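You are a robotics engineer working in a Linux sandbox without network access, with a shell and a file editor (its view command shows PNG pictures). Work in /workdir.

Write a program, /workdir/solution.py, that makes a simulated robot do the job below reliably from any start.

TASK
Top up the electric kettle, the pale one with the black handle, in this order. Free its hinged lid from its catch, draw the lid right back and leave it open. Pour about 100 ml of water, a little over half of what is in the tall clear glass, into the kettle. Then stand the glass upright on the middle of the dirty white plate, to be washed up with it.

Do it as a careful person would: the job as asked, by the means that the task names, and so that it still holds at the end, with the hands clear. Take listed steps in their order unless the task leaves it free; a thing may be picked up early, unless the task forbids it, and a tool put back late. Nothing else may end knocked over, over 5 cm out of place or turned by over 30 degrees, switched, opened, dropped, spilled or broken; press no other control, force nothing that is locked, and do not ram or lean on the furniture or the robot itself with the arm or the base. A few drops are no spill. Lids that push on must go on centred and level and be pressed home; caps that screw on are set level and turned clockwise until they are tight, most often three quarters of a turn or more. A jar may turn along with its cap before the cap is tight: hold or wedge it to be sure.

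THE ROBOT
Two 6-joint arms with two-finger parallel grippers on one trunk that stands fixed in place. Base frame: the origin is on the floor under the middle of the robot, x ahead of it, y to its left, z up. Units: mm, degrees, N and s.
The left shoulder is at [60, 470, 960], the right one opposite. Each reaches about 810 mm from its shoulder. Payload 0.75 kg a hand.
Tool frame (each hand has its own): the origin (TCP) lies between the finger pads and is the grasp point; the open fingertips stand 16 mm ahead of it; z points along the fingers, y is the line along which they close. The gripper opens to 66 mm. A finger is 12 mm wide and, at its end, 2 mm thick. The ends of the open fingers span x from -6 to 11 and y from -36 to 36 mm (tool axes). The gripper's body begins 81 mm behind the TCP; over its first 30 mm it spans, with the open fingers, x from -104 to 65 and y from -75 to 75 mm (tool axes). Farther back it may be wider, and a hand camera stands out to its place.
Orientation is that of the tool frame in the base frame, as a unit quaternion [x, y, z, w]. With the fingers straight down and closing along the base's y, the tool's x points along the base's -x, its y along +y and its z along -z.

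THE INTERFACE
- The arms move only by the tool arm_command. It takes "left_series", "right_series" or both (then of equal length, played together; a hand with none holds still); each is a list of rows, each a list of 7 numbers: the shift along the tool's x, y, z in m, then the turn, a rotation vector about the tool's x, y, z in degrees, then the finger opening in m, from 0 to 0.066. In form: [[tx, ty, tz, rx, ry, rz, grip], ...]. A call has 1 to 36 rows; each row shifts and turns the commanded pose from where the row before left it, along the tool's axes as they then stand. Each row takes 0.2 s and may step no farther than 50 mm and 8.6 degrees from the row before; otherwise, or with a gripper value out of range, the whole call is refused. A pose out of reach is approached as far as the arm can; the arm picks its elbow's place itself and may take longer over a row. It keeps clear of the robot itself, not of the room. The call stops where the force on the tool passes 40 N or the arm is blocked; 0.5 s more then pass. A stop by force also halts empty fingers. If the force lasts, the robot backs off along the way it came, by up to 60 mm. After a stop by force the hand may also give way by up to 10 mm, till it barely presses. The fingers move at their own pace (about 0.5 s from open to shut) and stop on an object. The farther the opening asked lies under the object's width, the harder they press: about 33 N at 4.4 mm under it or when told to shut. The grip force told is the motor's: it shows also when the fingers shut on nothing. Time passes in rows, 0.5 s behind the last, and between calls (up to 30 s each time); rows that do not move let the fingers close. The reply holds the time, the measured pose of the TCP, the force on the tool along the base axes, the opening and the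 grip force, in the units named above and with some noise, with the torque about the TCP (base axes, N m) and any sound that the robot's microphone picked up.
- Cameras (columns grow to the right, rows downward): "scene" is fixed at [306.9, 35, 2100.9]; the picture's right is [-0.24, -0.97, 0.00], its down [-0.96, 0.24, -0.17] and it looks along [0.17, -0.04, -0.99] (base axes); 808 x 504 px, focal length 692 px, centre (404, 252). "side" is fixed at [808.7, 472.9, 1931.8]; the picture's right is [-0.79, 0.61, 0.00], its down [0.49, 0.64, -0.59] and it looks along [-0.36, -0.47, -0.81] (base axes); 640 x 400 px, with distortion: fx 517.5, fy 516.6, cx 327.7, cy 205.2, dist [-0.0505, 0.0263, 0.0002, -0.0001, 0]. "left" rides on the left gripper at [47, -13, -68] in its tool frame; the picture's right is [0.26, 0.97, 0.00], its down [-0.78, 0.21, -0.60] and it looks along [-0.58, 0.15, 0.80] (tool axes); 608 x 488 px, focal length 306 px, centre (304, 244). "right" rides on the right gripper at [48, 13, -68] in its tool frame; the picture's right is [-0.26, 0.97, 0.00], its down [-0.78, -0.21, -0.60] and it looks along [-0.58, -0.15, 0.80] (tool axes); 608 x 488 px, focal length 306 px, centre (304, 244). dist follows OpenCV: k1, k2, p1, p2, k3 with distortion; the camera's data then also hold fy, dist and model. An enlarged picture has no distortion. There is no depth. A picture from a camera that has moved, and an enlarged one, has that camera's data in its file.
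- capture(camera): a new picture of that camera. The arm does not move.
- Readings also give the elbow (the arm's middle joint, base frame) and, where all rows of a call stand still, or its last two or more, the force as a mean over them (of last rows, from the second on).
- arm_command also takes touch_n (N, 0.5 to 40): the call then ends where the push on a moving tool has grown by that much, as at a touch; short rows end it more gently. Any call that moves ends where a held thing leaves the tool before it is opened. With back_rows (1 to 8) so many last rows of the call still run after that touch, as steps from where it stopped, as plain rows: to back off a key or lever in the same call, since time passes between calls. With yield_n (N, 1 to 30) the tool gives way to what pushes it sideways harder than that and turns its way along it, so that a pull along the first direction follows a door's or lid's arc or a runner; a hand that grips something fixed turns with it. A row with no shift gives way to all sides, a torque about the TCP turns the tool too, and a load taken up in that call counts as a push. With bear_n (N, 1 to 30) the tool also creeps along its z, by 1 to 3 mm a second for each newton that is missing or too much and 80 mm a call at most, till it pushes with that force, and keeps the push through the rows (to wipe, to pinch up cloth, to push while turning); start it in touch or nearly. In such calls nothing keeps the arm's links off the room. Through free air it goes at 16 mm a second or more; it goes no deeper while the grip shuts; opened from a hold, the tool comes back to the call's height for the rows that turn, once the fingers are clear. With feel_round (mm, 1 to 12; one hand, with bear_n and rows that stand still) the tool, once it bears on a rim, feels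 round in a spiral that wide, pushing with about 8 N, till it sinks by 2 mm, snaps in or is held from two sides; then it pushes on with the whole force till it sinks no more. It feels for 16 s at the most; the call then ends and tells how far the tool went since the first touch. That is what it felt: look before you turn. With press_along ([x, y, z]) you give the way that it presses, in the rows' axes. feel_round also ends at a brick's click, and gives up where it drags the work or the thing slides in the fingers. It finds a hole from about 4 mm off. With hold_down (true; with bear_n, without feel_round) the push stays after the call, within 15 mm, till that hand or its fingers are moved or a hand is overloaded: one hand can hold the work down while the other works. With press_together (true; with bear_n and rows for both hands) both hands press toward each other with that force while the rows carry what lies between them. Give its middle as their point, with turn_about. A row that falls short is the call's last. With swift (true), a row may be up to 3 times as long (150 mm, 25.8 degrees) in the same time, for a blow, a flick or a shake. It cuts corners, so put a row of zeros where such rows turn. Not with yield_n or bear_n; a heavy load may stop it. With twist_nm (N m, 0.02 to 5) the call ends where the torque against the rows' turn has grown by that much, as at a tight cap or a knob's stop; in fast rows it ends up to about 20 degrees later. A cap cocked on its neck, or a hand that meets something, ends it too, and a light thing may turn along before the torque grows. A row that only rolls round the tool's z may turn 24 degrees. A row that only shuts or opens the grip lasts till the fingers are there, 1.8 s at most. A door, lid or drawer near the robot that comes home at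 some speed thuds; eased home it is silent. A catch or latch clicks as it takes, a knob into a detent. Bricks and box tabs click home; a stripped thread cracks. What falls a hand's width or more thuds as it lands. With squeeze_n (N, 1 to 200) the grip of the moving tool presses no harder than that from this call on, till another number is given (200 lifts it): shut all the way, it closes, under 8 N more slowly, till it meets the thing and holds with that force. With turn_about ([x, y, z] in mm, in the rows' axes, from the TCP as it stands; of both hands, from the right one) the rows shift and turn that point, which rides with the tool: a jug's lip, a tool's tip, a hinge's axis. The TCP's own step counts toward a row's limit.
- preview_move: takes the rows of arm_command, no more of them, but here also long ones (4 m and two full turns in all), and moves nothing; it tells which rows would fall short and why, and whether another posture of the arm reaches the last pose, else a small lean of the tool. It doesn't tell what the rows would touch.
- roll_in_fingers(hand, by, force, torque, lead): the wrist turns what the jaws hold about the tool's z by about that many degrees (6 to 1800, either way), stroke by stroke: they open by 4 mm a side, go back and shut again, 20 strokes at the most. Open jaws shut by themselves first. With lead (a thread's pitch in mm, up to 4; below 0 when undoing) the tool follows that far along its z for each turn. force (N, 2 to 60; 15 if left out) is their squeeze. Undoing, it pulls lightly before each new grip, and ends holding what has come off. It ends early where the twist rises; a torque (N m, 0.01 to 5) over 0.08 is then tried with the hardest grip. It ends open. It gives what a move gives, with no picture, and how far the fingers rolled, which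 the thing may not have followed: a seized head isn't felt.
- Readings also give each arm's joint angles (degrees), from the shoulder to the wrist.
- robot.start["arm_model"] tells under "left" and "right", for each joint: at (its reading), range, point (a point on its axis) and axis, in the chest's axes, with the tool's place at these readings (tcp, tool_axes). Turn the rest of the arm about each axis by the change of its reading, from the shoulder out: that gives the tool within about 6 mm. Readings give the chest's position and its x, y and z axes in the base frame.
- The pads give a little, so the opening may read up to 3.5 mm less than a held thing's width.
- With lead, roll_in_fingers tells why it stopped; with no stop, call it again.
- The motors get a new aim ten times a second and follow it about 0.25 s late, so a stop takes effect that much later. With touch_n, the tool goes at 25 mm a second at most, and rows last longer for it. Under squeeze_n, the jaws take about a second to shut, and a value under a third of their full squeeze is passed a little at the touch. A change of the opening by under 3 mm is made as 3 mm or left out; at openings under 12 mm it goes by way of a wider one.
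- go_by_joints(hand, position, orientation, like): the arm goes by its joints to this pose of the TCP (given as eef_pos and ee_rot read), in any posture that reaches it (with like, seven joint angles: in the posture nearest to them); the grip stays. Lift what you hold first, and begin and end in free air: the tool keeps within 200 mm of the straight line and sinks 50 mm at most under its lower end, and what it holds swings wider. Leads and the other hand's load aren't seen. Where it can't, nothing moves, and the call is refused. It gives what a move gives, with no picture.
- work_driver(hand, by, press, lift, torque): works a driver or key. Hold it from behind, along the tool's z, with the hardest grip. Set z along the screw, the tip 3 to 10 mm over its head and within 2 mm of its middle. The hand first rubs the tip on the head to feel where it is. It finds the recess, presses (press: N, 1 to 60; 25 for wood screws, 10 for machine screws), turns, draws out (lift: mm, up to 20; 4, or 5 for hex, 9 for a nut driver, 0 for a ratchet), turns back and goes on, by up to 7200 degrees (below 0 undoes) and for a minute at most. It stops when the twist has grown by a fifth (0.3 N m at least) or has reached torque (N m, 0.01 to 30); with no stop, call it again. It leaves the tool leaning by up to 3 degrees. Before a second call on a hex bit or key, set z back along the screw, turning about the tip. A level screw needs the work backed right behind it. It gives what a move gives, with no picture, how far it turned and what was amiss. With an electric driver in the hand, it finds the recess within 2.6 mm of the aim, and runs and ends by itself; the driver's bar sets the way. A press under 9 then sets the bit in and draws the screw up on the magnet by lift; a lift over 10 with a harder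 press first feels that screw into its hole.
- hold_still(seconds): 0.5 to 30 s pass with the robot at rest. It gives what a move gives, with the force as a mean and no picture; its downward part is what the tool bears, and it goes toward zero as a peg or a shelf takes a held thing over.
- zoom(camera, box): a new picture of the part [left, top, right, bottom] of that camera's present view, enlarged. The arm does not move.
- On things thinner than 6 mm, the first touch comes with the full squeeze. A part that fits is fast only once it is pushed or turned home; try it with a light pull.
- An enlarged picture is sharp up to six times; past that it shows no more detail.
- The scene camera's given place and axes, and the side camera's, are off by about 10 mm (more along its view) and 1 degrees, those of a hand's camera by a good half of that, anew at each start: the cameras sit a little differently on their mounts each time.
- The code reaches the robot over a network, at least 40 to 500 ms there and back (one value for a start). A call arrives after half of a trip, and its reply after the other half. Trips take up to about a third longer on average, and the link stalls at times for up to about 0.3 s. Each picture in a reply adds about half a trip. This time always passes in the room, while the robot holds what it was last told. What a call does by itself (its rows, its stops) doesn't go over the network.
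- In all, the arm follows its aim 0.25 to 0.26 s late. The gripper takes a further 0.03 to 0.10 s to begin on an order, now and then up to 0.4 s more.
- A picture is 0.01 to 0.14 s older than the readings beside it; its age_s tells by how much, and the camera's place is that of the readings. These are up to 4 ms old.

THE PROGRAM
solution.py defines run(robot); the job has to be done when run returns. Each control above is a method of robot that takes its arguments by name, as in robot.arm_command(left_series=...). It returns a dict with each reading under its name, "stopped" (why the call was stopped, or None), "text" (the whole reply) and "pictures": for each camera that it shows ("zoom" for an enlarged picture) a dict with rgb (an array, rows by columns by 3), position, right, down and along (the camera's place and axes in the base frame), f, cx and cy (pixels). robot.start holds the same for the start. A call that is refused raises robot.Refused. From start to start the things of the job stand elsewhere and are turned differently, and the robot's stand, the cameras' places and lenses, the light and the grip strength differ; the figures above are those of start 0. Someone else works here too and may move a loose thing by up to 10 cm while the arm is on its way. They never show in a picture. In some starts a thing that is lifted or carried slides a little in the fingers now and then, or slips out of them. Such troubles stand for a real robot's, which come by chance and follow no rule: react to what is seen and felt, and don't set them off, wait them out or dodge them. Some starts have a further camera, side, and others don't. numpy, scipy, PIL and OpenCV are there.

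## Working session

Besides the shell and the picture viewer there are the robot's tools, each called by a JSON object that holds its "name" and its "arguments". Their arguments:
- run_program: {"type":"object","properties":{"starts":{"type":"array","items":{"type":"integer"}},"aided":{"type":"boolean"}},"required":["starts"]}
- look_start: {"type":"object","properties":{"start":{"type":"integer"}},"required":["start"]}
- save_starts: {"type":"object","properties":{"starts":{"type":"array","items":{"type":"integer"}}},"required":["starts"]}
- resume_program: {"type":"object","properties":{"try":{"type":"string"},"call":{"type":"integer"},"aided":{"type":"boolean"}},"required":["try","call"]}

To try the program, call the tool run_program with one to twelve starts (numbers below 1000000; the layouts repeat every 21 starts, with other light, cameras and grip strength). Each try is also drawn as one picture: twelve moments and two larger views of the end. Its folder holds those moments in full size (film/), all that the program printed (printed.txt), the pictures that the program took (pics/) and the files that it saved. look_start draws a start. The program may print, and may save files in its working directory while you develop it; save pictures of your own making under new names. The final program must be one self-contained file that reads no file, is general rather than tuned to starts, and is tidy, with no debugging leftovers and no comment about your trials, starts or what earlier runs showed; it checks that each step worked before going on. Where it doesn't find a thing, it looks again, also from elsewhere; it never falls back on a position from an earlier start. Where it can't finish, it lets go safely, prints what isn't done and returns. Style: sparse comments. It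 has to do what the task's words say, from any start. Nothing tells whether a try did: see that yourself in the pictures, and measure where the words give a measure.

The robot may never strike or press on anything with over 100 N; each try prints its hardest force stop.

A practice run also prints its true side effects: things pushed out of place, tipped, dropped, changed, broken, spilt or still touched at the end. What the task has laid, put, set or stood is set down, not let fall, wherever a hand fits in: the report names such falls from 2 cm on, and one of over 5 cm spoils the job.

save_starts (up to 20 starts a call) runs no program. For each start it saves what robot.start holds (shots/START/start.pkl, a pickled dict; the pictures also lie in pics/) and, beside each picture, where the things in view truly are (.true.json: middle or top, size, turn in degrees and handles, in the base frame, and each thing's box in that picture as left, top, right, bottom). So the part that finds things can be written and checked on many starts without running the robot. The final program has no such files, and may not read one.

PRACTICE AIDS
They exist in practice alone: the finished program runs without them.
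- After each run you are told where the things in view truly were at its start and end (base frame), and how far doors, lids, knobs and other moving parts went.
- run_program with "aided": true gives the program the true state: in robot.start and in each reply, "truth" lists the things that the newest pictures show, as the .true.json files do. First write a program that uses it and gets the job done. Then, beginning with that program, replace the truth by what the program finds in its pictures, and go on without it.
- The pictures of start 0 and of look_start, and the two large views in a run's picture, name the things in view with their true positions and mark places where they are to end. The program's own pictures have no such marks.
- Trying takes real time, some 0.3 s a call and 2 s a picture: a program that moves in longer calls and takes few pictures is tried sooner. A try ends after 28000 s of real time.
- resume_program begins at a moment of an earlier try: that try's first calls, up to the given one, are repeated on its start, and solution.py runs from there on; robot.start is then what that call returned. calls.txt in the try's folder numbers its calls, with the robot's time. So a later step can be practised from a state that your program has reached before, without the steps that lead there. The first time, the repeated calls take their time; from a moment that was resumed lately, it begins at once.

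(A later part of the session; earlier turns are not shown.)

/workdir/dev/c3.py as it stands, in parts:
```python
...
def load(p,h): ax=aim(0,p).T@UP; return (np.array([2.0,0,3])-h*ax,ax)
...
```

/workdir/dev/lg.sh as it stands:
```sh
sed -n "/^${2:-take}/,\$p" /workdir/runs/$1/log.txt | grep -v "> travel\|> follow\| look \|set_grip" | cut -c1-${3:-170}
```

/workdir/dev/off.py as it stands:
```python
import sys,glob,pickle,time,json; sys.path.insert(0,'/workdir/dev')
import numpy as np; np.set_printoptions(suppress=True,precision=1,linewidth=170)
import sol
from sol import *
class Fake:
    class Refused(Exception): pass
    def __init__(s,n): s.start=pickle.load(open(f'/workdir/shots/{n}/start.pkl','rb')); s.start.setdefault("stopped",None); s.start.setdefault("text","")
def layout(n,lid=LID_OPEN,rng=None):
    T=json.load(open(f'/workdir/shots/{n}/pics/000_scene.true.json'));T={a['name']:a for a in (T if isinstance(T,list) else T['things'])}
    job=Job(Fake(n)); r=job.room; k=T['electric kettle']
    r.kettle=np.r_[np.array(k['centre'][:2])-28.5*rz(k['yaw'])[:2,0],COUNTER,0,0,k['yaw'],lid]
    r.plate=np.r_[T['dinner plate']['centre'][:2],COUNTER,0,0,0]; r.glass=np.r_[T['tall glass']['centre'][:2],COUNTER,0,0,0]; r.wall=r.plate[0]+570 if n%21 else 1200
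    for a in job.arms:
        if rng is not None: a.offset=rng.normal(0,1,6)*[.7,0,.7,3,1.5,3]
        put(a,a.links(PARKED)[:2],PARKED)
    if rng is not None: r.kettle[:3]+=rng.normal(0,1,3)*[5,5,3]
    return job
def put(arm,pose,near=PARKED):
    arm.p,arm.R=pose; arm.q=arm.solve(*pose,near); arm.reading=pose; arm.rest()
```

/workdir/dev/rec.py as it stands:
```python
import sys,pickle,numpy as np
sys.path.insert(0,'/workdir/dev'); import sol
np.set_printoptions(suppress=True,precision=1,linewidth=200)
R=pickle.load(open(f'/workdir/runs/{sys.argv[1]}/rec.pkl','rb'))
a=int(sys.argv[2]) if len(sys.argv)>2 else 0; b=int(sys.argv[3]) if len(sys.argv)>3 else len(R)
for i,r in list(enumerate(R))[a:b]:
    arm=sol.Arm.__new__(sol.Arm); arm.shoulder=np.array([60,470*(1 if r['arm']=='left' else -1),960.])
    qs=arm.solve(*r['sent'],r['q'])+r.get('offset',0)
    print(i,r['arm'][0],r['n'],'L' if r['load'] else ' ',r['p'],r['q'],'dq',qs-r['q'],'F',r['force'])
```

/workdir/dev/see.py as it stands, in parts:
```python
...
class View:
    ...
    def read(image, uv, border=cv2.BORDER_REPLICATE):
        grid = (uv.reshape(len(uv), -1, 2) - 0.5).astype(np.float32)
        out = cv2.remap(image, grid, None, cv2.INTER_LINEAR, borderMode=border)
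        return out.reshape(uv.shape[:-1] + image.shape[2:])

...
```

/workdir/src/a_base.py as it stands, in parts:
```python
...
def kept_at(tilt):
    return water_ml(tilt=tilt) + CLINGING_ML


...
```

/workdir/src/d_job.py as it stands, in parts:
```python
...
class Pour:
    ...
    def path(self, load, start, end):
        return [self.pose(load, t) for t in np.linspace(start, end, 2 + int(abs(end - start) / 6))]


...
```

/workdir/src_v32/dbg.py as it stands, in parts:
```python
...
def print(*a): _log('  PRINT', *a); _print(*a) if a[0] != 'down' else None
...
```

```bash
cd /workdir; sh dev/lg.sh 033_start1039 top_up 150 | grep -v "level\|likeness" | head -150
```

```text
top_up
take left
pick_up right
see_glass right
  #29 glass_outline [ 405.7 -120.5  912.4    0.     0.     0. ] sharp 0.32 
grasp right 0 [ 405.7 -120.5  912.4]
  #32 glass_outline [ 405.9 -121.9  911.4    0.     0.     0. ] sharp 0.24 
  #34 glass_outline [ 406.2 -121.4  911.4    0.     0.     0. ] sharp 0.26 
  #36 glass_outline [ 405.9 -121.4  911.5    0.     0.     0. ] sharp 0.17 
  -> settle ('right', ([ 45.4,   1.3, 137.7,   0.4, -35. ,  -0.2]), ([0.1, 0.5, 1.2]), ([-0.1, -0.1, -0.1]), 'lead', ([ 1.2,  8. , -4.3]))
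  #38 held_outline [ 406.3 -119.3  912.9    0.    -0.4    0. ] sharp 0.16 
  -> see_load [(([2.1, 0.2, 3. ]), ([-55.5,   0.3, -14.3]), 61.0)]
  #40 held_outline [ 406.  -120.9  956.8   -0.3   -0.2    0. ] sharp 0.15 
  -> see_load [(([2.2, 0.2, 3.1]), ([-55.5,   0.3, -14.4]), 61.0)]
set_down right [ 371.3 -120.   910. ]
carry right
  #42 held_outline [ 369.  -119.8  955.8   -0.6    0.4   -0. ] sharp 0.14 
  -> see_load [(([2.7, 0.2, 3.1]), ([-55.4,   0.2, -14.6]), 60.8)]
  -> settle ('right', ([ 48.4,  -0.3, 134.6,   0.3, -29. ,   0.2]), ([-0.4, -0.9,  0.1]), ([-0.1, -0.6, -0.2]), 'lead', ([0.4, 8.2, 4.3]))
pick_up left
see_glass left
  #44 glass_outline [ 372.1 -115.3  913.9    0.     0.     0. ] sharp 0.29 
grasp left 30 [ 374.1 -105.5  913.9]
  #47 glass_outline [ 369.5 -115.6  912.1    0.     0.     0. ] sharp 0.19 
  #49 glass_outline [ 368.6 -114.5  909.8    0.     0.     0. ] sharp 0.13 
see_glass left
  #51 glass_outline [ 371.8 -114.9  913.8    0.     0.     0. ] sharp 0.29 
grasp left 30 [ 373.9 -105.1  913.8]
  #54 glass_outline [ 367.1 -113.4  910.7    0.     0.     0. ] sharp 0.21 
  #56 glass_outline [ 367.9 -114.1  909.2    0.     0.     0. ] sharp 0.14 
  #58 glass_outline [ 368.9 -114.2  909.4    0.     0.     0. ] sharp 0.15 
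  -> settle ('left', ([ -75.3,   32.9,   87.1,  103.4,   41.3, -120. ]), ([ 0.1, -0. ,  1.3]), ([-0.2, -0. ,  0.2]), 'lead', ([ 1.2, 12.3, -4.3]))
  #60 held_outline [ 372.  -115.5  912.9   -0.2   -0.8    0. ] sharp 0.14 
  -> see_load [(([0.5, 0.1, 4.8]), ([-55.4,  -0.4, -14.7]), 61.2)]
  #62 held_outline [ 373.7 -106.3  953.9   -0.2   -0.7   -0. ] sharp 0.16 
  -> see_load [(([-0.3,  0.2,  5. ]), ([-55.3,  -0.4, -15. ]), 61.2)]
  -> water_seen (None, np.float64(177.2), 0.0)
line_up left
carry left
  TROUBLE in carry the left arm has no free way with the glass
  TROUBLE in line_up the left arm has no free way with the glass
  TROUBLE in top_up the left arm has no free way with the glass
let_go
set_down left [ 351.3 -140.   910. ]
carry left
  #64 held_outline [ 350.6 -139.9  960.5    0.2    1.    -0. ] sharp 0.15 
  -> see_load [(([-0.1,  0.1,  4.7]), ([-55.4,  -0.7, -14.5]), 61.2)]
  -> settle ('left', ([ -75.5,   38.8,   72.2,   91.4,   39. , -105.9]), ([-0.2, -0.5,  1.1]), ([-0.1, -0.6,  0.5]), 'lead', ([-1.2, 11.6,  4.3]))
top_up
take left
pick_up left
see_glass left
  #66 glass_outline [ 352.1 -141.9  912.5    0.     0.     0. ] sharp 0.29 
grasp left 30 [ 359.6 -112.8  912.5]
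  #69 glass_outline [ 347.6 -140.7  912.4    0.     0.     0. ] sharp 0.21 
  #71 glass_outline [ 347.7 -140.8  912.1    0.     0.     0. ] sharp 0.19 
  #73 glass_outline [ 348.4 -140.5  910.1    0.     0.     0. ] sharp 0.14 
  -> settle ('left', ([ -77.5,   35.4,   82.6,  101.2,   40.8, -116.8]), ([0.8, 0.1, 0.2]), ([ 0. , -0.1, -0. ]), 'lead', ([-0.6, 12.6, -4.3]))
  #75 held_outline [ 350.6 -141.9  912.6   -0.1   -0.9    0. ] sharp 0.16 
  -> see_load [(([ 1.6, -0. ,  4.1]), ([-55.3,  -0.6, -14.8]), 61.1)]
  #77 held_outline [ 358.  -112.8  955.3    0.6   -0.1    0. ] sharp 0.16 
  -> see_load [(([0.4, 0. , 3.8]), ([-55.4,  -0.7, -14.5]), 61.1)]
line_up left
carry left
  TROUBLE in carry the left arm has no free way with the glass
  TROUBLE in line_up the left arm has no free way with the glass
  TROUBLE in top_up the left arm has no free way with the glass
let_go
set_down left [ 351.3 -140.   910. ]
carry left
  #79 held_outline [ 350.1 -140.6  962.8   -0.3    0.9    0. ] sharp 0.15 
  -> see_load [(([0. , 0.1, 3.6]), ([-55.4,  -0.5, -14.5]), 61.1)]
  -> settle ('left', ([ -75.4,   38.9,   72. ,   91.3,   39. , -105.6]), ([-0.4,  0. ,  2.3]), ([-0.1, -0.6,  0.5]), 'lead', ([-0.3, 11.7,  4.3]))
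top_up
take left
pick_up left
see_glass left
  #81 glass_outline [ 350.3 -140.6  914.4    0.     0.     0. ] sharp 0.29 
grasp left 30 [ 341.7 -122.6  914.4]
  #84 glass_outline [ 347.7 -141.   912.6    0.     0.     0. ] sharp 0.21 
  #86 glass_outline [ 348.1 -141.   911.9    0.     0.     0. ] sharp 0.18 
  #88 glass_outline [ 350.1 -141.9  913.4    0.     0.     0. ] sharp 0.16 
  -> settle ('left', ([ -77.3,   35.6,   81.5,  100. ,   40.3, -115.5]), ([ 1.5, -0.7, -1. ]), ([-0.1, -0.3,  0.2]), 'lead', ([-2.1, 12.9, -4.3]))
  #90 held_outline [ 350.1 -141.7  914.     0.2   -0.2   -0. ] sharp 0.15 
  -> see_load [(([ 3.2, -0.2,  1.1]), ([-55.5,  -0.6, -14.1]), 59.8)]
  #92 held_outline [ 341.6 -123.3  956.3    0.6   -0.2   -0. ] sharp 0.15 
  -> see_load [(([ 3.4, -0.2,  1.4]), ([-55.4,  -0.7, -14.5]), 59.8)]
line_up left
carry left
  #94 held_outline [ 324.6  -90.8 1116.5   -0.     0.6    0. ] sharp 0.18 
  -> see_load [(([ 4.4, -0. ,  1.8]), ([-55.3,  -0.3, -15.1]), 59.8)]
  #96 held_outline [ 316.5  -19.3 1254.7    2.5    1.8   -0. ] sharp 0.18 
  -> see_load [(([0.3, 0.4, 0.3]), ([-55.8,  -0.2, -13. ]), 59.8)]
  #98 held_outline [ 350.   156.  1257.8   -0.4   -0.6   -0. ] sharp 0.13 
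  -> see_load [(([ 2.7,  1.7, -0.4]), ([-55. ,  -0.7, -16.1]), 58.6)]
  #100 held_outline [ 375.6  286.6 1232.7   -0.9   -0.9   -0. ] sharp 0.11 
  -> see_load [(([ 3.3,  1. , -0.8]), ([-54.9,  -0.3, -16.5]), 58.6)]
  #102 held_outline [ 400.   273.8 1124.1    0.4   -0.     0. ] sharp 0.18 
  -> see_load [(([ 3.8,  0.2, -2.4]), ([-55.2,  -0.1, -15.3]), 58.6)]
  #104 held_outline [ 428.5  257.7 1021.9   -0.9   -0.3   -0. ] sharp 0.15 
  -> see_load [(([ 6.6, -0.1, -2.6]), ([-54.9,  -0.1, -16.3]), 58.6)]
  #106 held_outline [ 429.   257.6 1022.4   -0.9   -0.4   -0. ] sharp 0.15 
  -> see_load [(([ 6.7, -0.1, -2.5]), ([-54.9,  -0. , -16.4]), 58.6)]
tip left <<run_path>.Pour object at 0x7feb4612c750> 77.99266911692749
  #108 held_outline [ 432.1  268.4 1128.    57.7  -19.9    0.5] sharp 0.23 
  -> see_load [(([ 5.6, -0.1, -2.7]), ([-55.2,   0. , -15.5]), 58.6)]
  -> settle ('left', ([-34.4,   1.2,  74. ,  -5.1,  79.8,  65.3]), ([ 0.4, -0.6, -1. ]), ([-0.4, -0.7, -0.1]), 'lead', ([ 1.2, -9.3,  4.3]))
line_up left <<run_path>.Pour object at 0x7feb4612c750>
  #110 held_outline [ 428.5  252.5 1021.6   -3.6   -1.1   -0.1] sharp 0.12 
  -> see_load [(([ 7.3, -0.2, -3.2]), ([-53.6,  -0. , -20.2]), 58.2)]
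  -> water_seen (None, np.float64(81.9), 77.83019949347177)
stand_glass
take right
set_down left [ 341.5 -123.9  910. ]
carry left
  #113 held_outline [ 336.1  304.2 1204.6   -0.4   -0.9   -0. ] sharp 0.10 
  -> see_load [(([2.3, 0.7, 1.3]), ([-53. ,   0.2, -21.8]), 58.2)]
  #115 held_outline [ 302.1  245.1 1259.7   -0.8   -0.6   -0. ] sharp 0.10 
  -> see_load [(([2.2, 0.5, 0.8]), ([-53.1,   0.4, -21.6]), 58.2)]
  #117 held_outline [ 291.2  149.8 1258.3    1.7    0.7    0. ] sharp 0.18 
  -> see_load [(([ 5.6,  0.2, -4.8]), ([-54.1,   0.4, -19. ]), 58.2)]
  #119 held_outline [ 273.4   50.6 1263.6    4.5    6.2   -0.1] sharp 0.15 
  -> see_load [(([ 2.6,  1.6, -8.9]), ([-55.7,   0.4, -13.2]), 58.2)]
  #121 held_outline [ 295.3  -40.8 1137.7    3.5    7.6    0.1] sharp 0.12 
  -> see_load [(([ 6.5,  1.7, -7.3]), ([-55.8,   0.9, -13. ]), 58.2)]
  #123 held_outline [ 338.7 -122.8  961.5    0.3    3.1    0.1] sharp 0.13 
  -> see_load [(([ 9. ,  0.6, -3. ]), ([-54.5,   0.9, -17.7]), 58.2)]
  -> settle ('left', ([-75.2,  36.3,  73.6,  85.4,  38.7, -98.8]), ([ 0.5,  0.3, -0.3]), ([ 0.2, -0.2,  0.4]), 'lead', ([-2.3, 11.6,  6.4]))
pick_up right
see_glass right
  #125 glass_outline [ 342.3 -127.1  911.3    0.     0.     0. ] sharp 0.29 
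grasp right 18 [ 342.3 -127.1  911.3]
  #128 glass_outline [ 342.7 -128.9  909.9    0.     0.     0. ] sharp 0.24 
  #130 glass_outline [ 342.3 -128.4  909.8    0.     0.     0. ] sharp 0.23 
  #132 glass_outline [ 342.4 -128.3  910.2    0.     0.     0. ] sharp 0.23 
  -> settle ('right', ([  34.4,   -2.8,  143.6,  132.6,   45.1, -151.3]), ([0.7, 0.2, 0.7]), ([-0.2, -0.1, -0.1]), 'lead', ([ 1.2,  7.6, -4.3]))
  #134 held_outline [ 343.8 -128.3  912.1   -0.9   -0.3   -0. ] sharp 0.18 
  -> see_load [(([1.5, 0.3, 3.4]), ([-55.7,   0.2, -13.3]), 60.7)]
  #136 held_outline [ 344.  -128.4  958.6   -0.9   -0.6    0. ] sharp 0.18 
  -> see_load [(([2.5, 0.3, 3.5]), ([-55.7,   0.4, -13.6]), 60.7)]
  #137 find_plate [ 455.  -354.   906.5    0.     0.     0. ] 0.92
  -> plate_from_above [ 429.1 -372.5  914.5    0.     0.     0. ]
set_down right [ 425.9 -370.6  920.5] <bound method Job.plate_middle of <<run_path>.Job object at 0x7feb463d06e0>>
carry right
  STOPPED stopped in row 7 (right hand): the held thing left the tool; the commanded pose is now the measured one
  TROUBLE in follow the glass has left the fingers
  TROUBLE in carry the glass has left the fingers
  TROUBLE in set_down the glass has left the fingers
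  TROUBLE in stand_glass the glass has left the fingers
let_go
```

```bash
cd /workdir; grep -n -B12 -A14 "SHORT" runs/033_start1042/log.txt | cut -c1-260; python3 dev/rec.py 033_start1042 | grep " L " | head -60 | tail -32
```

```text
184-  -> follow ('left', ([ -6.1, -30.3, 116.8, -33.5,  22.9,  35.9]), ([-3.4, -2.6,  1.9]))
185-  #61 look left q [ -6.1 -30.3 116.8 -33.2  22.9  35.7]
186-  #62 held_outline [ 441.8  385.1 1142.6    0.3    0.9    0. ] sharp 0.12 
187-  -> see_load [(([ 2.2, -0.6,  3.6]), ([-55.4,   1. , -14.5]), 60.8)]
188-  -> follow ('left', ([-32.2, -33.6, 115.4,   8.1,  24.2,  -7.6]), ([-1. , -2. ,  1.5]))
189-  #63 look left q [-32.2 -33.6 115.4   8.1  24.1  -7.5]
190-  #64 held_outline [ 384.1  280.1 1159.     0.6    0.1   -0. ] sharp 0.17 
191-  -> see_load [(([ 3.9, -0.5,  4.6]), ([-55.3,   0.3, -15.1]), 60.5)]
192-  -> follow ('left', ([-48.3, -15.9, 109.6,   7.7,  12. ,  -7.5]), ([-0.9, -1.4,  2.2]))
193-  #65 look left q [-48.3 -15.8 109.6   7.7  12.   -7.5]
194-  #66 held_outline [ 375.8  123.  1119.6    0.7    1.     0. ] sharp 0.14 
195-  -> see_load [(([ 2.9, -0.3,  4.3]), ([-55.5,   0.7, -14.4]), 60.5)]
196:  SHORT ["left hand out of reach, approached as far as the arm can: row 5 (row 5: the arm can't take that pose from this posture; short by 6.0 mm and 0.0 degrees)"]
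197-  TROUBLE in follow the left arm fell short
198-  -> regain ('left', ([-48. ,  -3.8, 105.7,  21.4,   4.4, -21. ]), ([ 0.3,  0.5, -2.6]))
199-  -> follow ('left', ([-47.3,  22.3,  93.4,  -0.1, -10.5,   1. ]), ([-0.5,  2.7,  2.7]))
200-  #67 look left q [-47.3  22.5  93.2  -0.1 -10.6   1. ]
201-  #68 held_outline [491.5   3.  960.5   0.7   0.   -0. ] sharp 0.20 
202-  -> see_load [(([ 2.9, -0.5,  4.4]), ([-55.5,   0.3, -14.4]), 60.5)]
203-  -> follow ('left', ([-47.4,  25.6,  95.1,   0.6, -15.9,  -0.3]), ([-0.8, -0.6,  2.7]))
204-  -> settle ('left', ([-47.4,  25.6,  95.1,   0.6, -15.9,  -0.3]), ([-0.8, -0.6,  2.7]), ([-0.2, -0.3,  0.1]), 'lead', ([-0.5, 10.6,  4.3]))
205-  -> follow ('left', ([-47.4,  27.2,  96.2,   0.8, -19.3,  -0.4]), ([-0.9, -0.6,  8.3]))
206-  -> follow ('left', ([-47.4,  27. ,  96.2,   0.9, -18.7,  -0.4]), ([-1.4, -0.4,  1.8]))
207-  -> set_grip 66.0
208-  -> follow ('left', ([-47.4,  18.7, 107.4,   0.8, -21.1,  -0.3]), ([-1.5,  0.3, -2.7]))
209-  -> follow ('left', ([-47.3,   6.7, 122.7,  -0.6, -24.4,   1.1]), ([ 0.9,  1. , -2. ]))
210-pick_up right
83 l 1 L [ 604.7  321.8 1178.5] [-10.6  15.9  57.5 -14.5  63.2  83.1] dq [ 0.3 -1.2  0.8 -1.8 -1.4  1.9] F [-1.2, -0.2, -1.5]
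84 l 25 L [ 600.5  311.9 1188.8] [-17.1  15.2  56.4   2.6  62.9  81.7] dq [ 0.2 -3.6  0.5 -0.9 -2.   1.2] F [-1.4, 1.1, -14.2]
85 l 7 L [ 599.6  311.3 1194.4] [-17.9  15.2  55.6   4.9  63.4  81.6] dq [ 0.2 -2.8  0.8 -1.  -2.2  1.3] F [-10.7, 5.4, -17.2]
86 l 20 L [ 599.3  311.  1196.5] [-18.   15.1  55.3   4.9  63.5  81.6] dq [ 0.3 -2.7  1.1 -1.  -2.3  1.3] F [-4.6, 3.1, -11.6]
87 l 10 L [ 602.6  323.3 1180.9] [-10.5  15.4  57.8 -14.5  63.3  83.2] dq [ 0.5 -0.8  0.7 -1.8 -1.5  1.8] F [-3.4, -0.9, -1.1]
88 l 5 L [ 602.7  323.2 1179.4] [-10.5  15.5  57.8 -14.6  63.3  83.2] dq [ 0.5 -0.9  0.7 -1.7 -1.5  1.8] F [2.6, -1.0, 4.2]
89 l 18 L [ 615.3  354.1 1110.8] [  6.7  23.6  74.9 -75.8  68.2  93.9] dq [ 0.1  0.2 -1.1 -1.8  0.9  0.9] F [3.5, -1.6, 2.1]
90 l 10 L [ 615.4  354.1 1110.1] [  6.7  23.7  75.  -75.9  68.2  93.9] dq [ 0.1  0.1 -1.2 -1.7  0.9  0.9] F [-0.2, -1.5, 0.8]
91 l 1 L [ 615.3  354.2 1109.7] [  6.7  23.7  75.1 -75.9  68.2  93.9] dq [ 0.1  0.1 -1.3 -1.7  0.9  0.9] F [-0.5, -1.2, 1.1]
92 l 8 L [ 532.2  369.6 1159.9] [  5.1  -4.6 104.5 -78.1  46.3  90. ] dq [ 0.1 -1.9 -0.  -2.6  0.7  2.3] F [17.8, 4.0, -1.3]
93 l 1 L [ 532.   369.5 1159.7] [  5.   -4.7 104.6 -78.1  46.2  90. ] dq [ 0.2 -1.8 -0.1 -2.6  0.8  2.3] F [17.2, 4.0, -1.6]
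94 l 8 L [ 440.6  386.2 1213.9] [ -6.1 -30.3 116.8 -33.5  22.9  35.9] dq [ 1.5 -1.6  0.9 -8.8 -0.9  8.5] F [13.8, 1.7, 3.9]
95 l 1 L [ 440.3  386.2 1213.7] [ -6.1 -30.3 116.8 -33.2  22.9  35.7] dq [ 1.5 -1.6  0.9 -9.1 -0.9  8.7] F [12.6, 1.3, 2.9]
96 l 10 L [ 381.4  281.5 1231.5] [-32.2 -33.6 115.4   8.1  24.2  -7.6] dq [ 2.  -1.1  0.7 -8.1 -3.   8.1] F [-7.8, 6.9, -11.4]
97 l 1 L [ 381.4  281.4 1232. ] [-32.2 -33.6 115.4   8.1  24.1  -7.5] dq [ 2.  -1.1  0.7 -8.1 -2.9  8. ] F [-8.1, 5.4, -9.3]
98 l 11 L [ 374.8  125.4 1192.3] [-48.3 -15.9 109.6   7.7  12.   -7.5] dq [ 0.8 -1.1  1.4 -7.7 -2.9  8. ] F [-1.1, 2.5, 2.9]
99 l 1 L [ 374.9  124.9 1191.6] [-48.3 -15.8 109.6   7.7  12.   -7.5] dq [ 0.8 -1.2  1.4 -7.7 -2.9  8. ] F [-2.0, 3.0, 2.4]
100 l 13 L [ 414.7   82.7 1137. ] [-47.7  -3.4 107.4  22.2   1.8 -21.9] dq [-0.1 -0.1  0.1  2.  -0.1 -2.1] F [-7.6, 12.5, -4.8]
101 l 13 L [ 489.     5.9 1032.8] [-47.3  22.3  93.4  -0.1 -10.5   1. ] dq [ 0.1 -0.6 -1.   0.1 -1.3 -0.3] F [-11.1, 13.6, -2.2]
102 l 1 L [ 489.5    5.1 1032.5] [-47.3  22.5  93.2  -0.1 -10.6   1. ] dq [ 0.1 -0.8 -0.8  0.1 -1.2 -0.3] F [-10.9, 13.0, -2.2]
103 l 6 L [ 488.7    2.4 1000.6] [-47.4  25.6  95.1   0.6 -15.9  -0.3] dq [-0.  -0.9  0.2 -0.6 -0.9  0.7] F [1.9, -2.7, 4.2]
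104 l 9 L [488.6   2.4 986.1] [-47.4  27.2  96.2   0.8 -19.3  -0.4] dq [-0.  -0.5  0.1 -0.8 -0.5  0.8] F [-1.8, 1.8, 6.6]
122 r 1 L [484.5  -4.3 984.6] [ 47.7  26.7  97.5  -0.2 -20.2   0.1] dq [ 0.1 -0.9 -1.   0.2 -0.3 -0.1] F [-8.7, -9.8, -0.1]
123 r 7 L [ 484.3   -3.  1025.3] [ 47.8  22.8  94.5  -0.1 -12.5  -0.1] dq [-0.  -3.9 -1.   0.1 -0.3  0.1] F [-1.3, 0.6, -15.0]
124 r 1 L [ 484.2   -3.  1026.4] [ 47.8  22.7  94.4  -0.2 -12.4  -0.1] dq [-0.  -3.8 -0.9  0.2 -0.4  0.1] F [-0.3, 0.6, -14.9]
125 r 11 L [ 411.6 -134.2 1078.6] [ 43.7  -6.4 123.5   0.2 -12.6  -0.6] dq [-0.2 -2.6  0.1 -0.2 -0.9  0.4] F [12.8, 11.3, -4.1]
126 r 1 L [ 411.6 -134.5 1078.5] [ 43.7  -6.4 123.6   0.3 -12.6  -0.7] dq [-0.2 -2.6 -0.  -0.3 -0.9  0.5] F [12.9, 11.6, -2.9]
127 r 11 L [ 519.4 -275.2 1041.3] [ 22.9  -0.2 124.9  -0.6 -20.7   0.2] dq [ 0.1 -0.4 -1.1  0.6 -0.8 -0.4] F [-13.6, -5.7, -1.3]
128 r 1 L [ 520.1 -275.6 1041.9] [ 22.9  -0.2 124.9  -0.2 -20.9  -0.1] dq [ 0.1 -0.4 -1.1  0.2 -0.6 -0.1] F [-12.7, -5.7, -0.7]
129 r 6 L [ 522.1 -275.9 1011.7] [ 22.9   3.6 126.4   0.5 -25.1  -0.7] dq [ 0.  -0.6  0.  -0.5 -0.5  0.6] F [0.3, 1.5, 4.0]
130 r 9 L [ 522.  -275.2  992. ] [ 22.9   6.3 127.7   0.  -29.   -0.4] dq [ 0.  -0.5 -0.  -0.  -0.7  0.3] F [2.4, 2.1, 5.4]
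131 r 4 L [ 522.  -275.1  990.3] [ 22.9   6.8 127.9  -0.3 -30.2  -0. ] dq [ 0.  -0.3  0.1  0.3 -0.5 -0.1] F [1.5, 1.6, 7.4]
```

```bash
cd /workdir; grep -n "level" runs/033_start1047/log.txt runs/033_start1044/log.txt runs/033_start1038/log.txt | cut -c1-160;  sh dev/lg.sh 033_start1047 line_up 200 | head -30
```

```text
runs/033_start1047/log.txt:65:  #19 level 83.5 ml 175.9 score 0.48
runs/033_start1047/log.txt:107:  #31 level 83.5 ml 175.9 score 0.46
runs/033_start1047/log.txt:160:  #52 level 27.0 ml 34.2 score 0.27
runs/033_start1047/log.txt:196:  #63 level 38.5 ml 62.6 score 0.64
runs/033_start1044/log.txt:65:  #19 level 84.0 ml 177.2 score 0.43
runs/033_start1044/log.txt:107:  #31 level 84.0 ml 177.2 score 0.42
runs/033_start1044/log.txt:164:  #54 level 39.8 ml 65.7 score 0.37
runs/033_start1044/log.txt:199:  #65 level 40.5 ml 67.6 score 0.69
runs/033_start1038/log.txt:65:  #19 level 84.2 ml 177.8 score 0.50
runs/033_start1038/log.txt:107:  #31 level 83.5 ml 175.9 score 0.44
runs/033_start1038/log.txt:164:  #54 level 44.2 ml 76.9 score 0.37
runs/033_start1038/log.txt:196:  #63 level 48.2 ml 86.9 score 0.50
runs/033_start1038/log.txt:245:  #82 level 47.5 ml 85.0 score 0.70
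line_up right
  likeness 1.0
carry right
  #43 held_outline [ 347.3   84.2 1119.2   -0.1   -0.3    0. ] sharp 0.10 
  -> see_load [(([2.9, 0.1, 4.2]), ([-55.4,   0.2, -14.8]), 60.9)]
  #45 held_outline [ 325.2  124.3 1025.8   -0.2   -0.5   -0. ] sharp 0.14 
  -> see_load [(([ 3.8, -0.1,  3.5]), ([-55.4,  -0. , -14.6]), 60.9)]
  #47 held_outline [ 325.   123.9 1023.1   -0.4   -0.4   -0. ] sharp 0.15 
  -> see_load [(([ 3.8, -0.1,  3.5]), ([-55.4,  -0. , -14.6]), 60.9)]
tip right <<run_path>.Pour object at 0x7efdc9565550> 78.1405808560521
  likeness 0.99
  #49 held_outline [ 312.9  132.2 1121.9   12.3   56.7   -1.7] sharp 0.14 
  -> see_load [(([ 2.5, -1.5,  6.2]), ([-55. ,   1. , -16.2]), 60.9)]
  -> settle ('right', ([ 50.1,  29.3,  60.9,  78.3,  43.5, -20.2]), ([ 0.3, -1.3,  2. ]), ([-0.1, -0. ,  0.9]), 'lead', ([-1.2, 11.4, -4.3]))
line_up right <<run_path>.Pour object at 0x7efdc9565550>
  #51 held_outline [ 324.7  126.9 1021.    -0.2    0.     0. ] sharp 0.10 
  #52 level 27.0 ml 34.2 score 0.27
  -> see_load [(([ 2.3, -2.5,  7. ]), ([-54.9,   1.1, -16.3]), 60.7)]
  -> water_seen (None, np.float64(64.5), 78.26261531248966)
stand_glass
take right
  #53 find_plate [ 436.4 -315.2  927.5    0.     0.     0. ] 1.15
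  -> plate_from_above [ 423.9 -320.7  915.7    0.     0.     0. ]
set_down right [ 423.9 -320.7  921.7] <bound method Job.plate_middle of <<run_path>.Job object at 0x7efdc97e86e0>>
carry right
  #55 held_outline [ 263.7  -11.7 1118.1   -0.5    0.1   -0. ] sharp 0.12 
  -> see_load [(([ 2.8, -1. ,  6.1]), ([-55.1,   1.1, -15.8]), 60.7)]
  #57 held_outline [ 308.8 -165.2 1085.8    0.8    1.4   -0. ] sharp 0.09 
  -> see_load [(([ 3. , -1. ,  5.1]), ([-55.1,   0.1, -15.6]), 60.7)]
  #59 held_outline [ 419.2 -314.6  972.2    2.2    1.5    0. ] sharp 0.14 
```

```bash
cd /workdir; grep -n "level" runs/033_start1040/log.txt runs/033_start1036/log.txt | tail -8 | cut -c1-100; python3 dev/show.py s=1.15 c=2 033_start1038 54 82 033_start1047 52 63
```

```text
runs/033_start1040/log.txt:138:  #49 level 83.5 ml 175.9 score 0.53
runs/033_start1040/log.txt:196:  #72 level 38.5 ml 62.6 score 0.41
runs/033_start1040/log.txt:228:  #81 level 43.5 ml 75.0 score 0.53
runs/033_start1040/log.txt:277:  #100 level 43.2 ml 74.4 score 0.70
runs/033_start1036/log.txt:65:  #19 level 84.2 ml 177.8 score 0.44
runs/033_start1036/log.txt:106:  #30 level 83.5 ml 175.9 score 0.44
runs/033_start1036/log.txt:167:  #55 level 39.5 ml 65.1 score 0.36
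runs/033_start1036/log.txt:201:  #66 level 43.5 ml 75.0 score 0.72
```

View /workdir/pics/z.png

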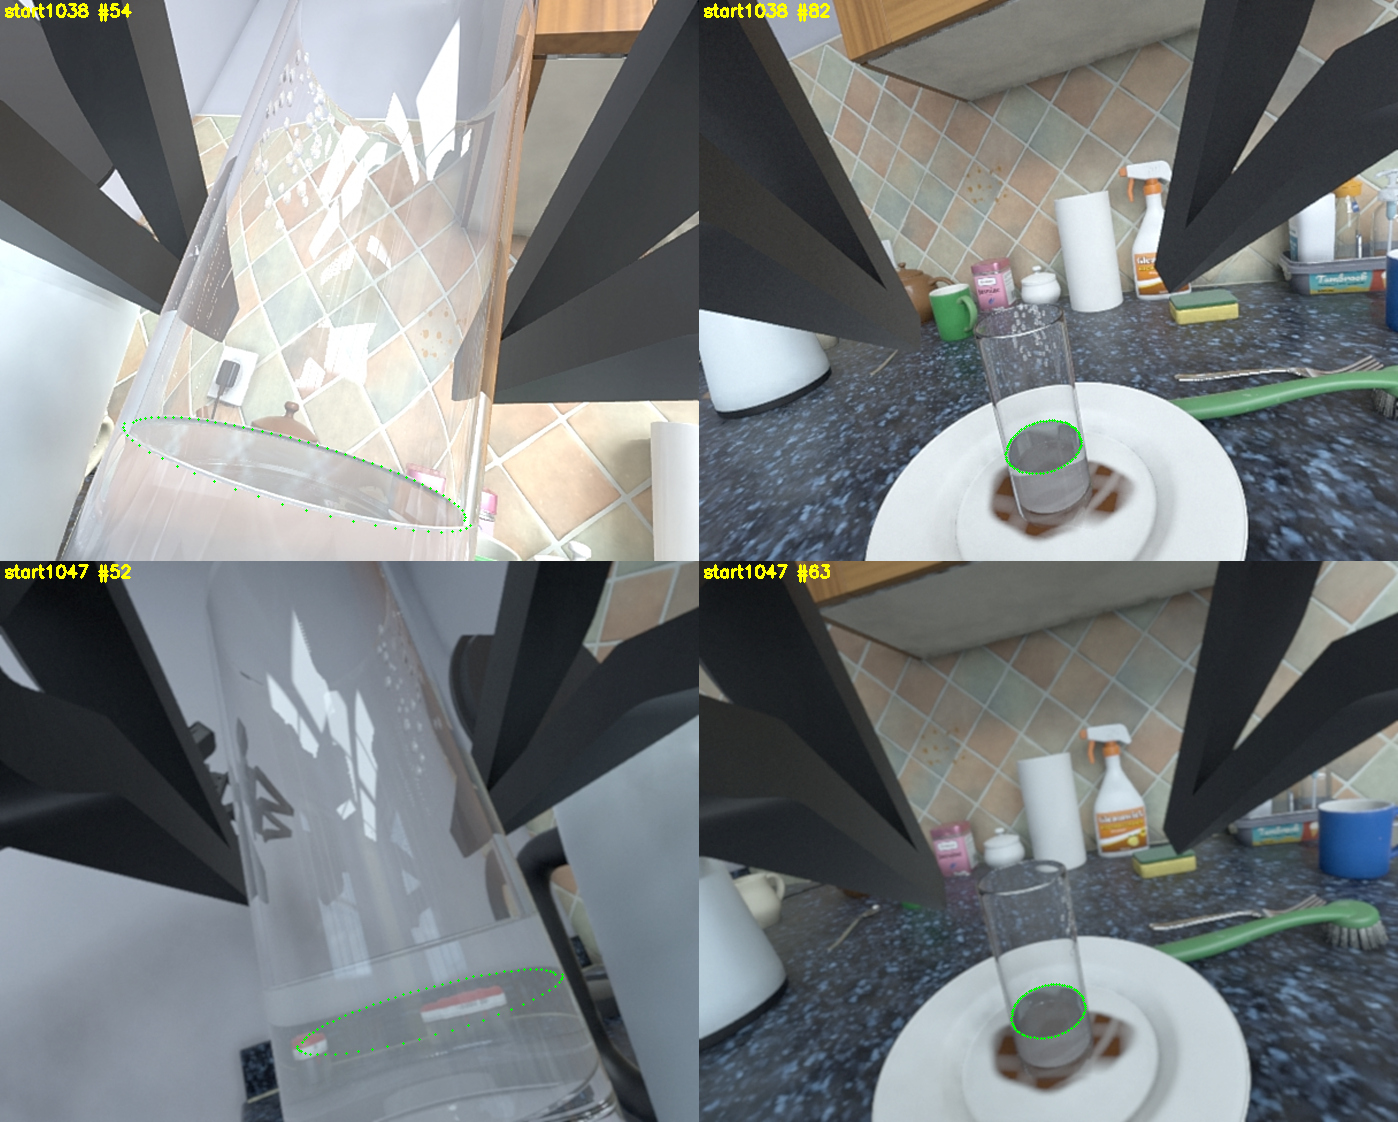

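```bash
cd /workdir; cat > dev/amt.py <<'E'
import sys,re,glob,pickle,numpy as np
sys.path.insert(0,'/workdir/dev'); import sol
np.set_printoptions(suppress=True,precision=1)
rows=[]
for d in sorted(sum([glob.glob(f'/workdir/runs/{p}*') for p in sys.argv[1:]],[])):
    L=open(d+'/log.txt').read().split('\n')
    tips=[i for i,l in enumerate(L) if l.startswith('tip ')]
    if len(tips)!=1: continue
    i=tips[0]; arm=L[i].split()[1]; target=float(L[i].split()[-1])
    lv=[(j,float(l.split()[4]),float(l.split()[6])) for j,l in enumerate(L) if ' level ' in l]
    before=np.median([m for j,m,s in lv if j<i]); after=[m for j,m,s in lv if j>i][-1]
    ld=lambda l: np.array([float(x) for x in re.findall(r'-?\d+\.?\d*',l)])
    loads=[(j,ld(l)) for j,l in enumerate(L) if '-> see_load' in l and len(ld(l))>=7]
    a=[v for j,v in loads if j<i][-1]; b,c=[v for j,v in loads if j>i][:2]
    R=pickle.load(open(d+'/rec.pkl','rb'))
    tl=[(np.degrees(np.arccos((r['R']@r['load'][1])[2].clip(-1,1))),r) for r in R if r['load']]
    t,r=max(tl,key=lambda x:x[0])
    down=r['R'].T@[0,0,-1]
    rows.append((arm[0],t,before-after,a[3:6],b[3:6],c[3:6],down,r['q']))
    print(d.split('/')[-1][9:],arm[0],f'{target:.1f} {t:.1f} poured {before-after:.0f} resid {sol.kept_at(t)-after:+.0f}',a[4:6],b[4:6],c[4:6],'g',np.round(down*10),r['q'])
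E
python3 dev/amt.py 030 031 033
```

```text
1012 l 78.1 77.9 poured 100 resid +1 [  0.1 -11.4] [ -0.1 -14.7] [  0.3 -12. ] g [ 1. -8.  5.] [-44.1  -9.1  98.7  35.1  40.2  42.2]
1013 l 78.1 78.3 poured 96 resid -6 [  0.3 -13.2] [  0.1 -13.6] [  0.  -13.9] g [1. 9. 3.] [ -45.4   -4.9  103.3   58.9   17.8 -144.1]
1014 l 78.1 78.1 poured 94 resid -6 [ -0.5 -14.5] [ -0.4 -13.9] [ -0.5 -14.4] g [0. 7. 7.] [-27.7  15.8  55.3 -28.8  71.7 -48.5]
1015 r 78.0 78.4 poured 101 resid -4 [ -0.2 -13. ] [ -0.1 -11.9] [ -0.3 -13. ] g [ 1. -9.  3.] [ 75.1  10.6  84.  -49.3  19.4 133.5]
1016 l 78.2 78.2 poured 106 resid +6 [ -0.1 -14.7] [  0. -15.] [  0.2 -15. ] g [1. 8. 5.] [-43.  -19.6 108.  -34.6  41.6 -43.4]
1017 l 78.1 78.2 poured 98 resid -4 [ -0.9 -13.5] [ -0.5 -13.8] [ -0.8 -13.5] g [1. 9. 3.] [ -30.3    7.8   88.5   45.5   17.2 -130.7]
1018 l 78.1 78.4 poured 106 resid +4 [  1.2 -12.2] [  0.4 -14.6] [  0.2 -13.6] g [ 1. -9.  3.] [-27.   -1.6  99.6 -69.6  32.4 159.5]
1019 l 78.2 78.3 poured 98 resid -1 [  0.1 -12.3] [ -0.  -14.5] [ -0.1 -15.7] g [ 1. -8.  5.] [-12.3  -1.   89.7  12.4  33.8  70.4]
1020 l 77.8 77.8 poured 100 resid -2 [  0.3 -14.8] [  0.7 -14.4] [  0.  -13.6] g [2. 9. 3.] [ -31.    10.1   85.    41.    17.3 -124.3]
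1021 l 78.0 78.3 poured 96 resid -7 [  0.8 -14. ] [  0.2 -15.5] [  0.3 -15. ] g [ 0. -7.  7.] [-20.1  15.1  56.1   7.   62.3  79.7]
1022 l 77.9 78.3 poured 97 resid -6 [ -0.6 -15.5] [ -0.8 -15.8] [  0.3 -20.7] g [ 0. -7.  7.] [-12.1  10.5  63.6   7.4  59.5  78.3]
1023 r 78.0 77.8 poured 101 resid +2 [  0.4 -14. ] [  0.8 -14.5] [  0.4 -14. ] g [ 1. -9.  3.] [65.1 22.2 67.  26.  20.4 55.1]
1025 l 78.1 78.3 poured 102 resid +0 [  1.3 -13.1] [  0.6 -15.4] [  0.2 -15. ] g [ 1. -9.  5.] [-21.7   0.3  88.   16.   34.7  67.4]
1026 r 78.1 78.1 poured 97 resid -3 [  0.2 -13.6] [ -0.3 -14.8] [ -0.2 -14.5] g [  2. -10.   1.] [ 50.4  31.2  60.8  87.5  43.1 -11.3]
1027 r 78.0 78.0 poured 96 resid -3 [  0.3 -12.8] [  0. -13.] [  0.3 -12.8] g [1. 8. 5.] [ 39.7  16.9  66.5  -8.   38.3 -74.4]
1028 r 77.9 78.0 poured 107 resid +6 [  0.9 -13.2] [  0.4 -14.5] [  0.9 -13.8] g [ 1. -9.  3.] [62.5 21.1 65.7 50.  32.2 29. ]
1029 l 78.1 77.9 poured 97 resid -1 [  0.8 -12.9] [  0.2 -14.3] [ -0.4 -15.4] g [ 1. -8.  5.] [-24.2   5.8  80.7  32.8  42.8  45.4]
1030 l 77.9 78.2 poured 99 resid -3 [  0.3 -12. ] [  0.  -14.2] [  0.4 -12.2] g [ 1. -8.  5.] [-13.7  14.3  70.1 -12.1  38.7  99.2]
1031 l 78.0 78.1 poured 99 resid -2 [  0.2 -12.9] [ -0.1 -14.4] [ -0.3 -13.9] g [ 1. -9.  3.] [  1.3   8.3  84.3 -67.9  45.9 157.9]
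1032 l 78.0 78.1 poured 102 resid -0 [ 1.7 -5.9] [  0.2 -13.7] [  0.7 -13.3] g [1. 9. 3.] [-12.7   4.3  91.4 -72.9  60.8   5.1]
1033 l 78.1 78.2 poured 98 resid -3 [  0.6 -13.8] [  0.5 -15.3] [  0.8 -14.5] g [1. 8. 5.] [-47.6  -7.1  96.6 -37.2  41.7 -39.8]
1034 l 78.2 78.4 poured 97 resid -5 [ -0.4 -13.9] [ -0.4 -14.4] [  0.  -14.1] g [1. 9. 3.] [ -44.1   -5.   103.3   55.5   16.2 -141.1]
1035 l 78.1 78.3 poured 98 resid -3 [ -0.2 -13. ] [ -0.1 -15.4] [ -0.5 -16.7] g [0. 7. 7.] [-26.9  16.8  53.5 -30.4  73.9 -47.6]
1036 r 78.1 78.1 poured 102 resid +1 [  0.2 -13.4] [  0.  -15.5] [  0.1 -14.5] g [ 1. -9.  3.] [ 71.7   9.8  85.3 -32.9  15.3 116.9]
1037 l 78.1 78.6 poured 104 resid -1 [  0. -14.] [  0.3 -14.5] [  0.5 -13. ] g [1. 9. 3.] [ -64.6   -9.2  107.6   70.8   33.8 -160.7]
1038 l 78.0 78.0 poured 92 resid -8 [  0.4 -15.5] [  0.6 -15.6] [  0.7 -16.8] g [1. 9. 3.] [ -28.9    7.8   88.5   38.2   14.8 -121.9]
1039 l 78.0 77.8 poured 89 resid -9 [ -0.  -16.4] [  0.  -15.5] [ -0.  -20.2] g [-0. -4.  9.] [-44.2   6.7  63.   13.8  90.6  61.8]
1040 l 78.2 78.1 poured 101 resid +2 [ -0.1 -13. ] [ -0.1 -14.8] [ -0.1 -13.1] g [1. 8. 5.] [-21.5  -2.8  91.5 -36.1  42.3 -41.3]
1041 l 78.0 78.4 poured 97 resid -6 [ -0.2 -13.2] [  0.3 -12.8] [ -0.1 -13.2] g [1. 9. 3.] [ -31.9    9.8   85.4   47.8   18.5 -132.1]
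1042 l 78.0 78.1 poured 98 resid -3 [  0.4 -13.7] [  0.5 -14.5] [  0.5 -14. ] g [ 0. -7.  7.] [-18.   15.1  55.3   4.9  63.5  81.6]
1043 l 78.1 77.9 poured 101 resid +2 [ -0.1 -14.5] [  0.1 -14.6] [  0.2 -15.1] g [ 0. -7.  7.] [-14.3   6.2  68.7  17.1  61.3  64.4]
1044 r 78.0 78.7 poured 110 resid +3 [  0.4 -14.1] [  0.6 -14.4] [  0.4 -14.1] g [ 1. -9.  3.] [64.9 22.4 67.1 27.5 19.8 54.1]
1047 r 78.1 78.3 poured 113 resid +12 [ -0.  -14.6] [  1.  -16.2] [  1.1 -16.3] g [  2. -10.   1.] [48.5 31.5 57.5 84.5 46.2 -5.7]
1048 r 78.1 78.5 poured 104 resid +0 [ -0.  -14.8] [ -0.1 -15.7] [ -0.3 -23.6] g [1. 8. 5.] [ 42.   17.6  64.9 -15.1  40.6 -68.5]
1049 r 77.9 77.9 poured 107 resid +6 [  0.8 -13.6] [  0.7 -13.5] [  0.7 -13. ] g [ 1. -9.  3.] [62.9 20.9 66.  48.8 30.8 30.2]
```

```bash
cd /workdir; grep -n "calibrate\|kettle_outline\|plate_outline" runs/033_start1039/log.txt | cut -c1-200 | head -12; python3 dev/rec.py 033_start1039 | awk '$2=="l"' | grep -n " L " | head -16; cat dev/mc4.py | head -60
```

```text
25:  -> calibrate ('left', ([ 47.6, -10.9, -73.3]), ([-1. ,  0. , -0.2,  3.4,  0.3,  0.4]), np.float64(1000.7009136569067))
50:  -> calibrate ('right', ([ 53.3,  13.3, -65.9]), ([ 0.3,  0. , -0.2, -0.7,  0.8,  2. ]), np.float64(1001.2769792315783))
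60:  #16 plate_outline [ 425.9 -370.6  914.5    0.     0.     0. ] sharp 0.53 
74:  #21 kettle_outline [369.  108.8 910.9   0.    0.  181.7   0. ] sharp 0.25 
80:  #23 kettle_outline [368.8 107.5 912.3   0.    0.  182.6   0. ] sharp 0.19 
83:  #25 kettle_outline [367.8 108.1 914.2   0.    0.  182.7   0. ] sharp 0.16 
97:  #27 kettle_outline [369.7 108.8 912.6   0.    0.  180.1  82.8] sharp 0.23 
53:94 l 1 L [ 367.2 -112.9  982.5] [ -73.3   37.6   78.2   98.9   40.1 -113.8] dq [ 0.  -1.1 -0.9  0.4  0.2 -0.3] F [-6.0, 17.7, -0.5]
54:95 l 5 L [ 366.6 -105.3  982.7] [ -73.2   36.3   80.3   99.1   40.1 -114.6] dq [ 0.3 -3.7  0.3  0.9  0.5 -0.6] F [7.4, -22.8, -8.8]
55:96 l 7 L [ 368.6 -103.5 1022.3] [ -73.1   33.    77.7   91.8   40.  -105.1] dq [ 0.2 -4.2 -1.   0.2 -0.1  0.4] F [0.9, -0.8, -14.1]
56:97 l 1 L [ 368.7 -103.7 1022.8] [ -73.1   33.    77.6   91.7   40.  -105.1] dq [ 0.2 -4.2 -0.9  0.3 -0.1  0.4] F [-0.7, -2.2, -14.3]
57:98 l 7 L [ 348.  -137.3 1029.8] [-75.4  36.4  69.5  84.5  39.1 -97.3] dq [-0.2 -1.4 -0.5  1.3  0.1 -0.6] F [-5.2, 23.2, -3.2]
58:99 l 1 L [ 348.  -137.6 1029.7] [-75.4  36.5  69.4  84.6  39.1 -97.3] dq [-0.2 -1.5 -0.4  1.2  0.1 -0.6] F [-5.3, 22.0, -2.8]
59:100 l 6 L [ 347.2 -138.   996.1] [ -75.5   38.8   72.2   91.4   39.  -105.9] dq [-0.1 -1.3  0.3  1.7  0.3 -1.2] F [0.7, -0.1, 1.1]
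60:101 l 9 L [ 346.6 -139.   982.9] [ -75.5   40.    73.2   95.5   39.  -110. ] dq [-0.1 -0.8  0.4  0.9  0.5 -1.3] F [2.4, -3.5, 5.3]
80:122 l 1 L [ 346.5 -139.7  983.1] [ -75.6   40.3   72.9   95.8   39.5 -109.7] dq [ 0.1 -1.3 -0.5  0.8  0.2 -0.8] F [-6.3, 18.3, -1.1]
81:123 l 9 L [ 351.6 -112.6  983.5] [ -74.6   36.1   80.6   99.7   40.2 -115.1] dq [ 0.2 -3.7  0.2  0.3  0.4 -0.1] F [6.0, -23.5, -8.9]
82:124 l 7 L [ 354.9 -111.3 1023.7] [ -74.3   32.9   77.4   91.    39.5 -104.2] dq [-0.1 -4.3 -0.5  1.   0.4 -0.5] F [-0.5, -2.3, -13.7]
83:125 l 1 L [ 354.9 -111.5 1024.6] [ -74.3   32.9   77.4   90.9   39.5 -104.1] dq [-0.1 -4.3 -0.5  1.1  0.4 -0.6] F [-1.1, -2.8, -14.0]
84:126 l 6 L [ 348.2 -137.6 1030.9] [-75.4  36.6  69.3  85.2  39.4 -98. ] dq [-0.2 -1.3 -0.5  1.5 -0.1 -0.9] F [-6.3, 21.6, -4.6]
85:127 l 1 L [ 348.2 -138.4 1031.7] [-75.4  36.7  69.   84.9  39.4 -97.6] dq [-0.2 -1.4 -0.2  1.8 -0.1 -1.3] F [-7.6, 23.0, -4.3]
86:128 l 6 L [ 348.  -138.1  997.2] [ -75.4   38.9   72.    91.3   39.  -105.6] dq [-0.1 -1.2  0.2  1.5  0.3 -0.9] F [0.3, -3.5, 2.3]
87:129 l 9 L [ 348.  -139.1  983.4] [ -75.4   40.1   72.8   95.    39.1 -109.5] dq [-0.1 -0.7  0.5  1.1  0.4 -1.3] F [-2.2, 5.3, 4.8]
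from off import *
from scipy.optimize import differential_evolution
class P2(Pour):
    def pose(self,load,tilt):
        p,R=Pour.pose(self,load,tilt); return p-rz(self.toward)[:,0]*self.back*min(1,tilt/50),R
for n in map(int,sys.argv[1:]):
    job=layout(n); kettle=job.room.kettle; kettle[:3]+=[5,0,3]; kettle[6]=85; print(n,kettle)
    arm=job.left; load=arm.load=GRIP_LOAD; straight=bearing(kettle[:3]-arm.shoulder)
    def f(x,side,show=False):
        pour=P2(arm,straight+x[0],straight+x[0]+side*(90-x[1]),x[2],x[3]); pour.back=x[4]
        P=pour.path(load,0,84); qs=arm.trace(P)
        if qs is None: return 100
        lip=-x[3]*rz(kettle[5])[:,0]-(14+x[4])*rz(pour.toward)[:,0]
        g=arm.room_left(qs,('glass',),opening=61); st=arm.strain(qs).max()
        if show: print(side,x,'lip',np.linalg.norm(lip).round(),'st %.3f'%st,'q3',qs[:,2].min().round(),'q5',np.abs(qs[:,4]).min().round(),'\n   g',g.round(),'\n   noload',arm.room_left(qs,('glass','load'),opening=61).round())
        return -g.min()+max(0,st-1.005)*2000+max(0,np.linalg.norm(lip)-33)*3+max(0,9-np.abs(qs[:,4]).min())*3+max(0,45-qs[:,2].min())
    for side in (1,-1):
        r=differential_evolution(f,[(-80,80),(-30,70),(0,30),(0,30),(-10,20)],args=(side,),maxiter=22,popsize=12,seed=1,polish=False); f(r.x,side,True)
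```

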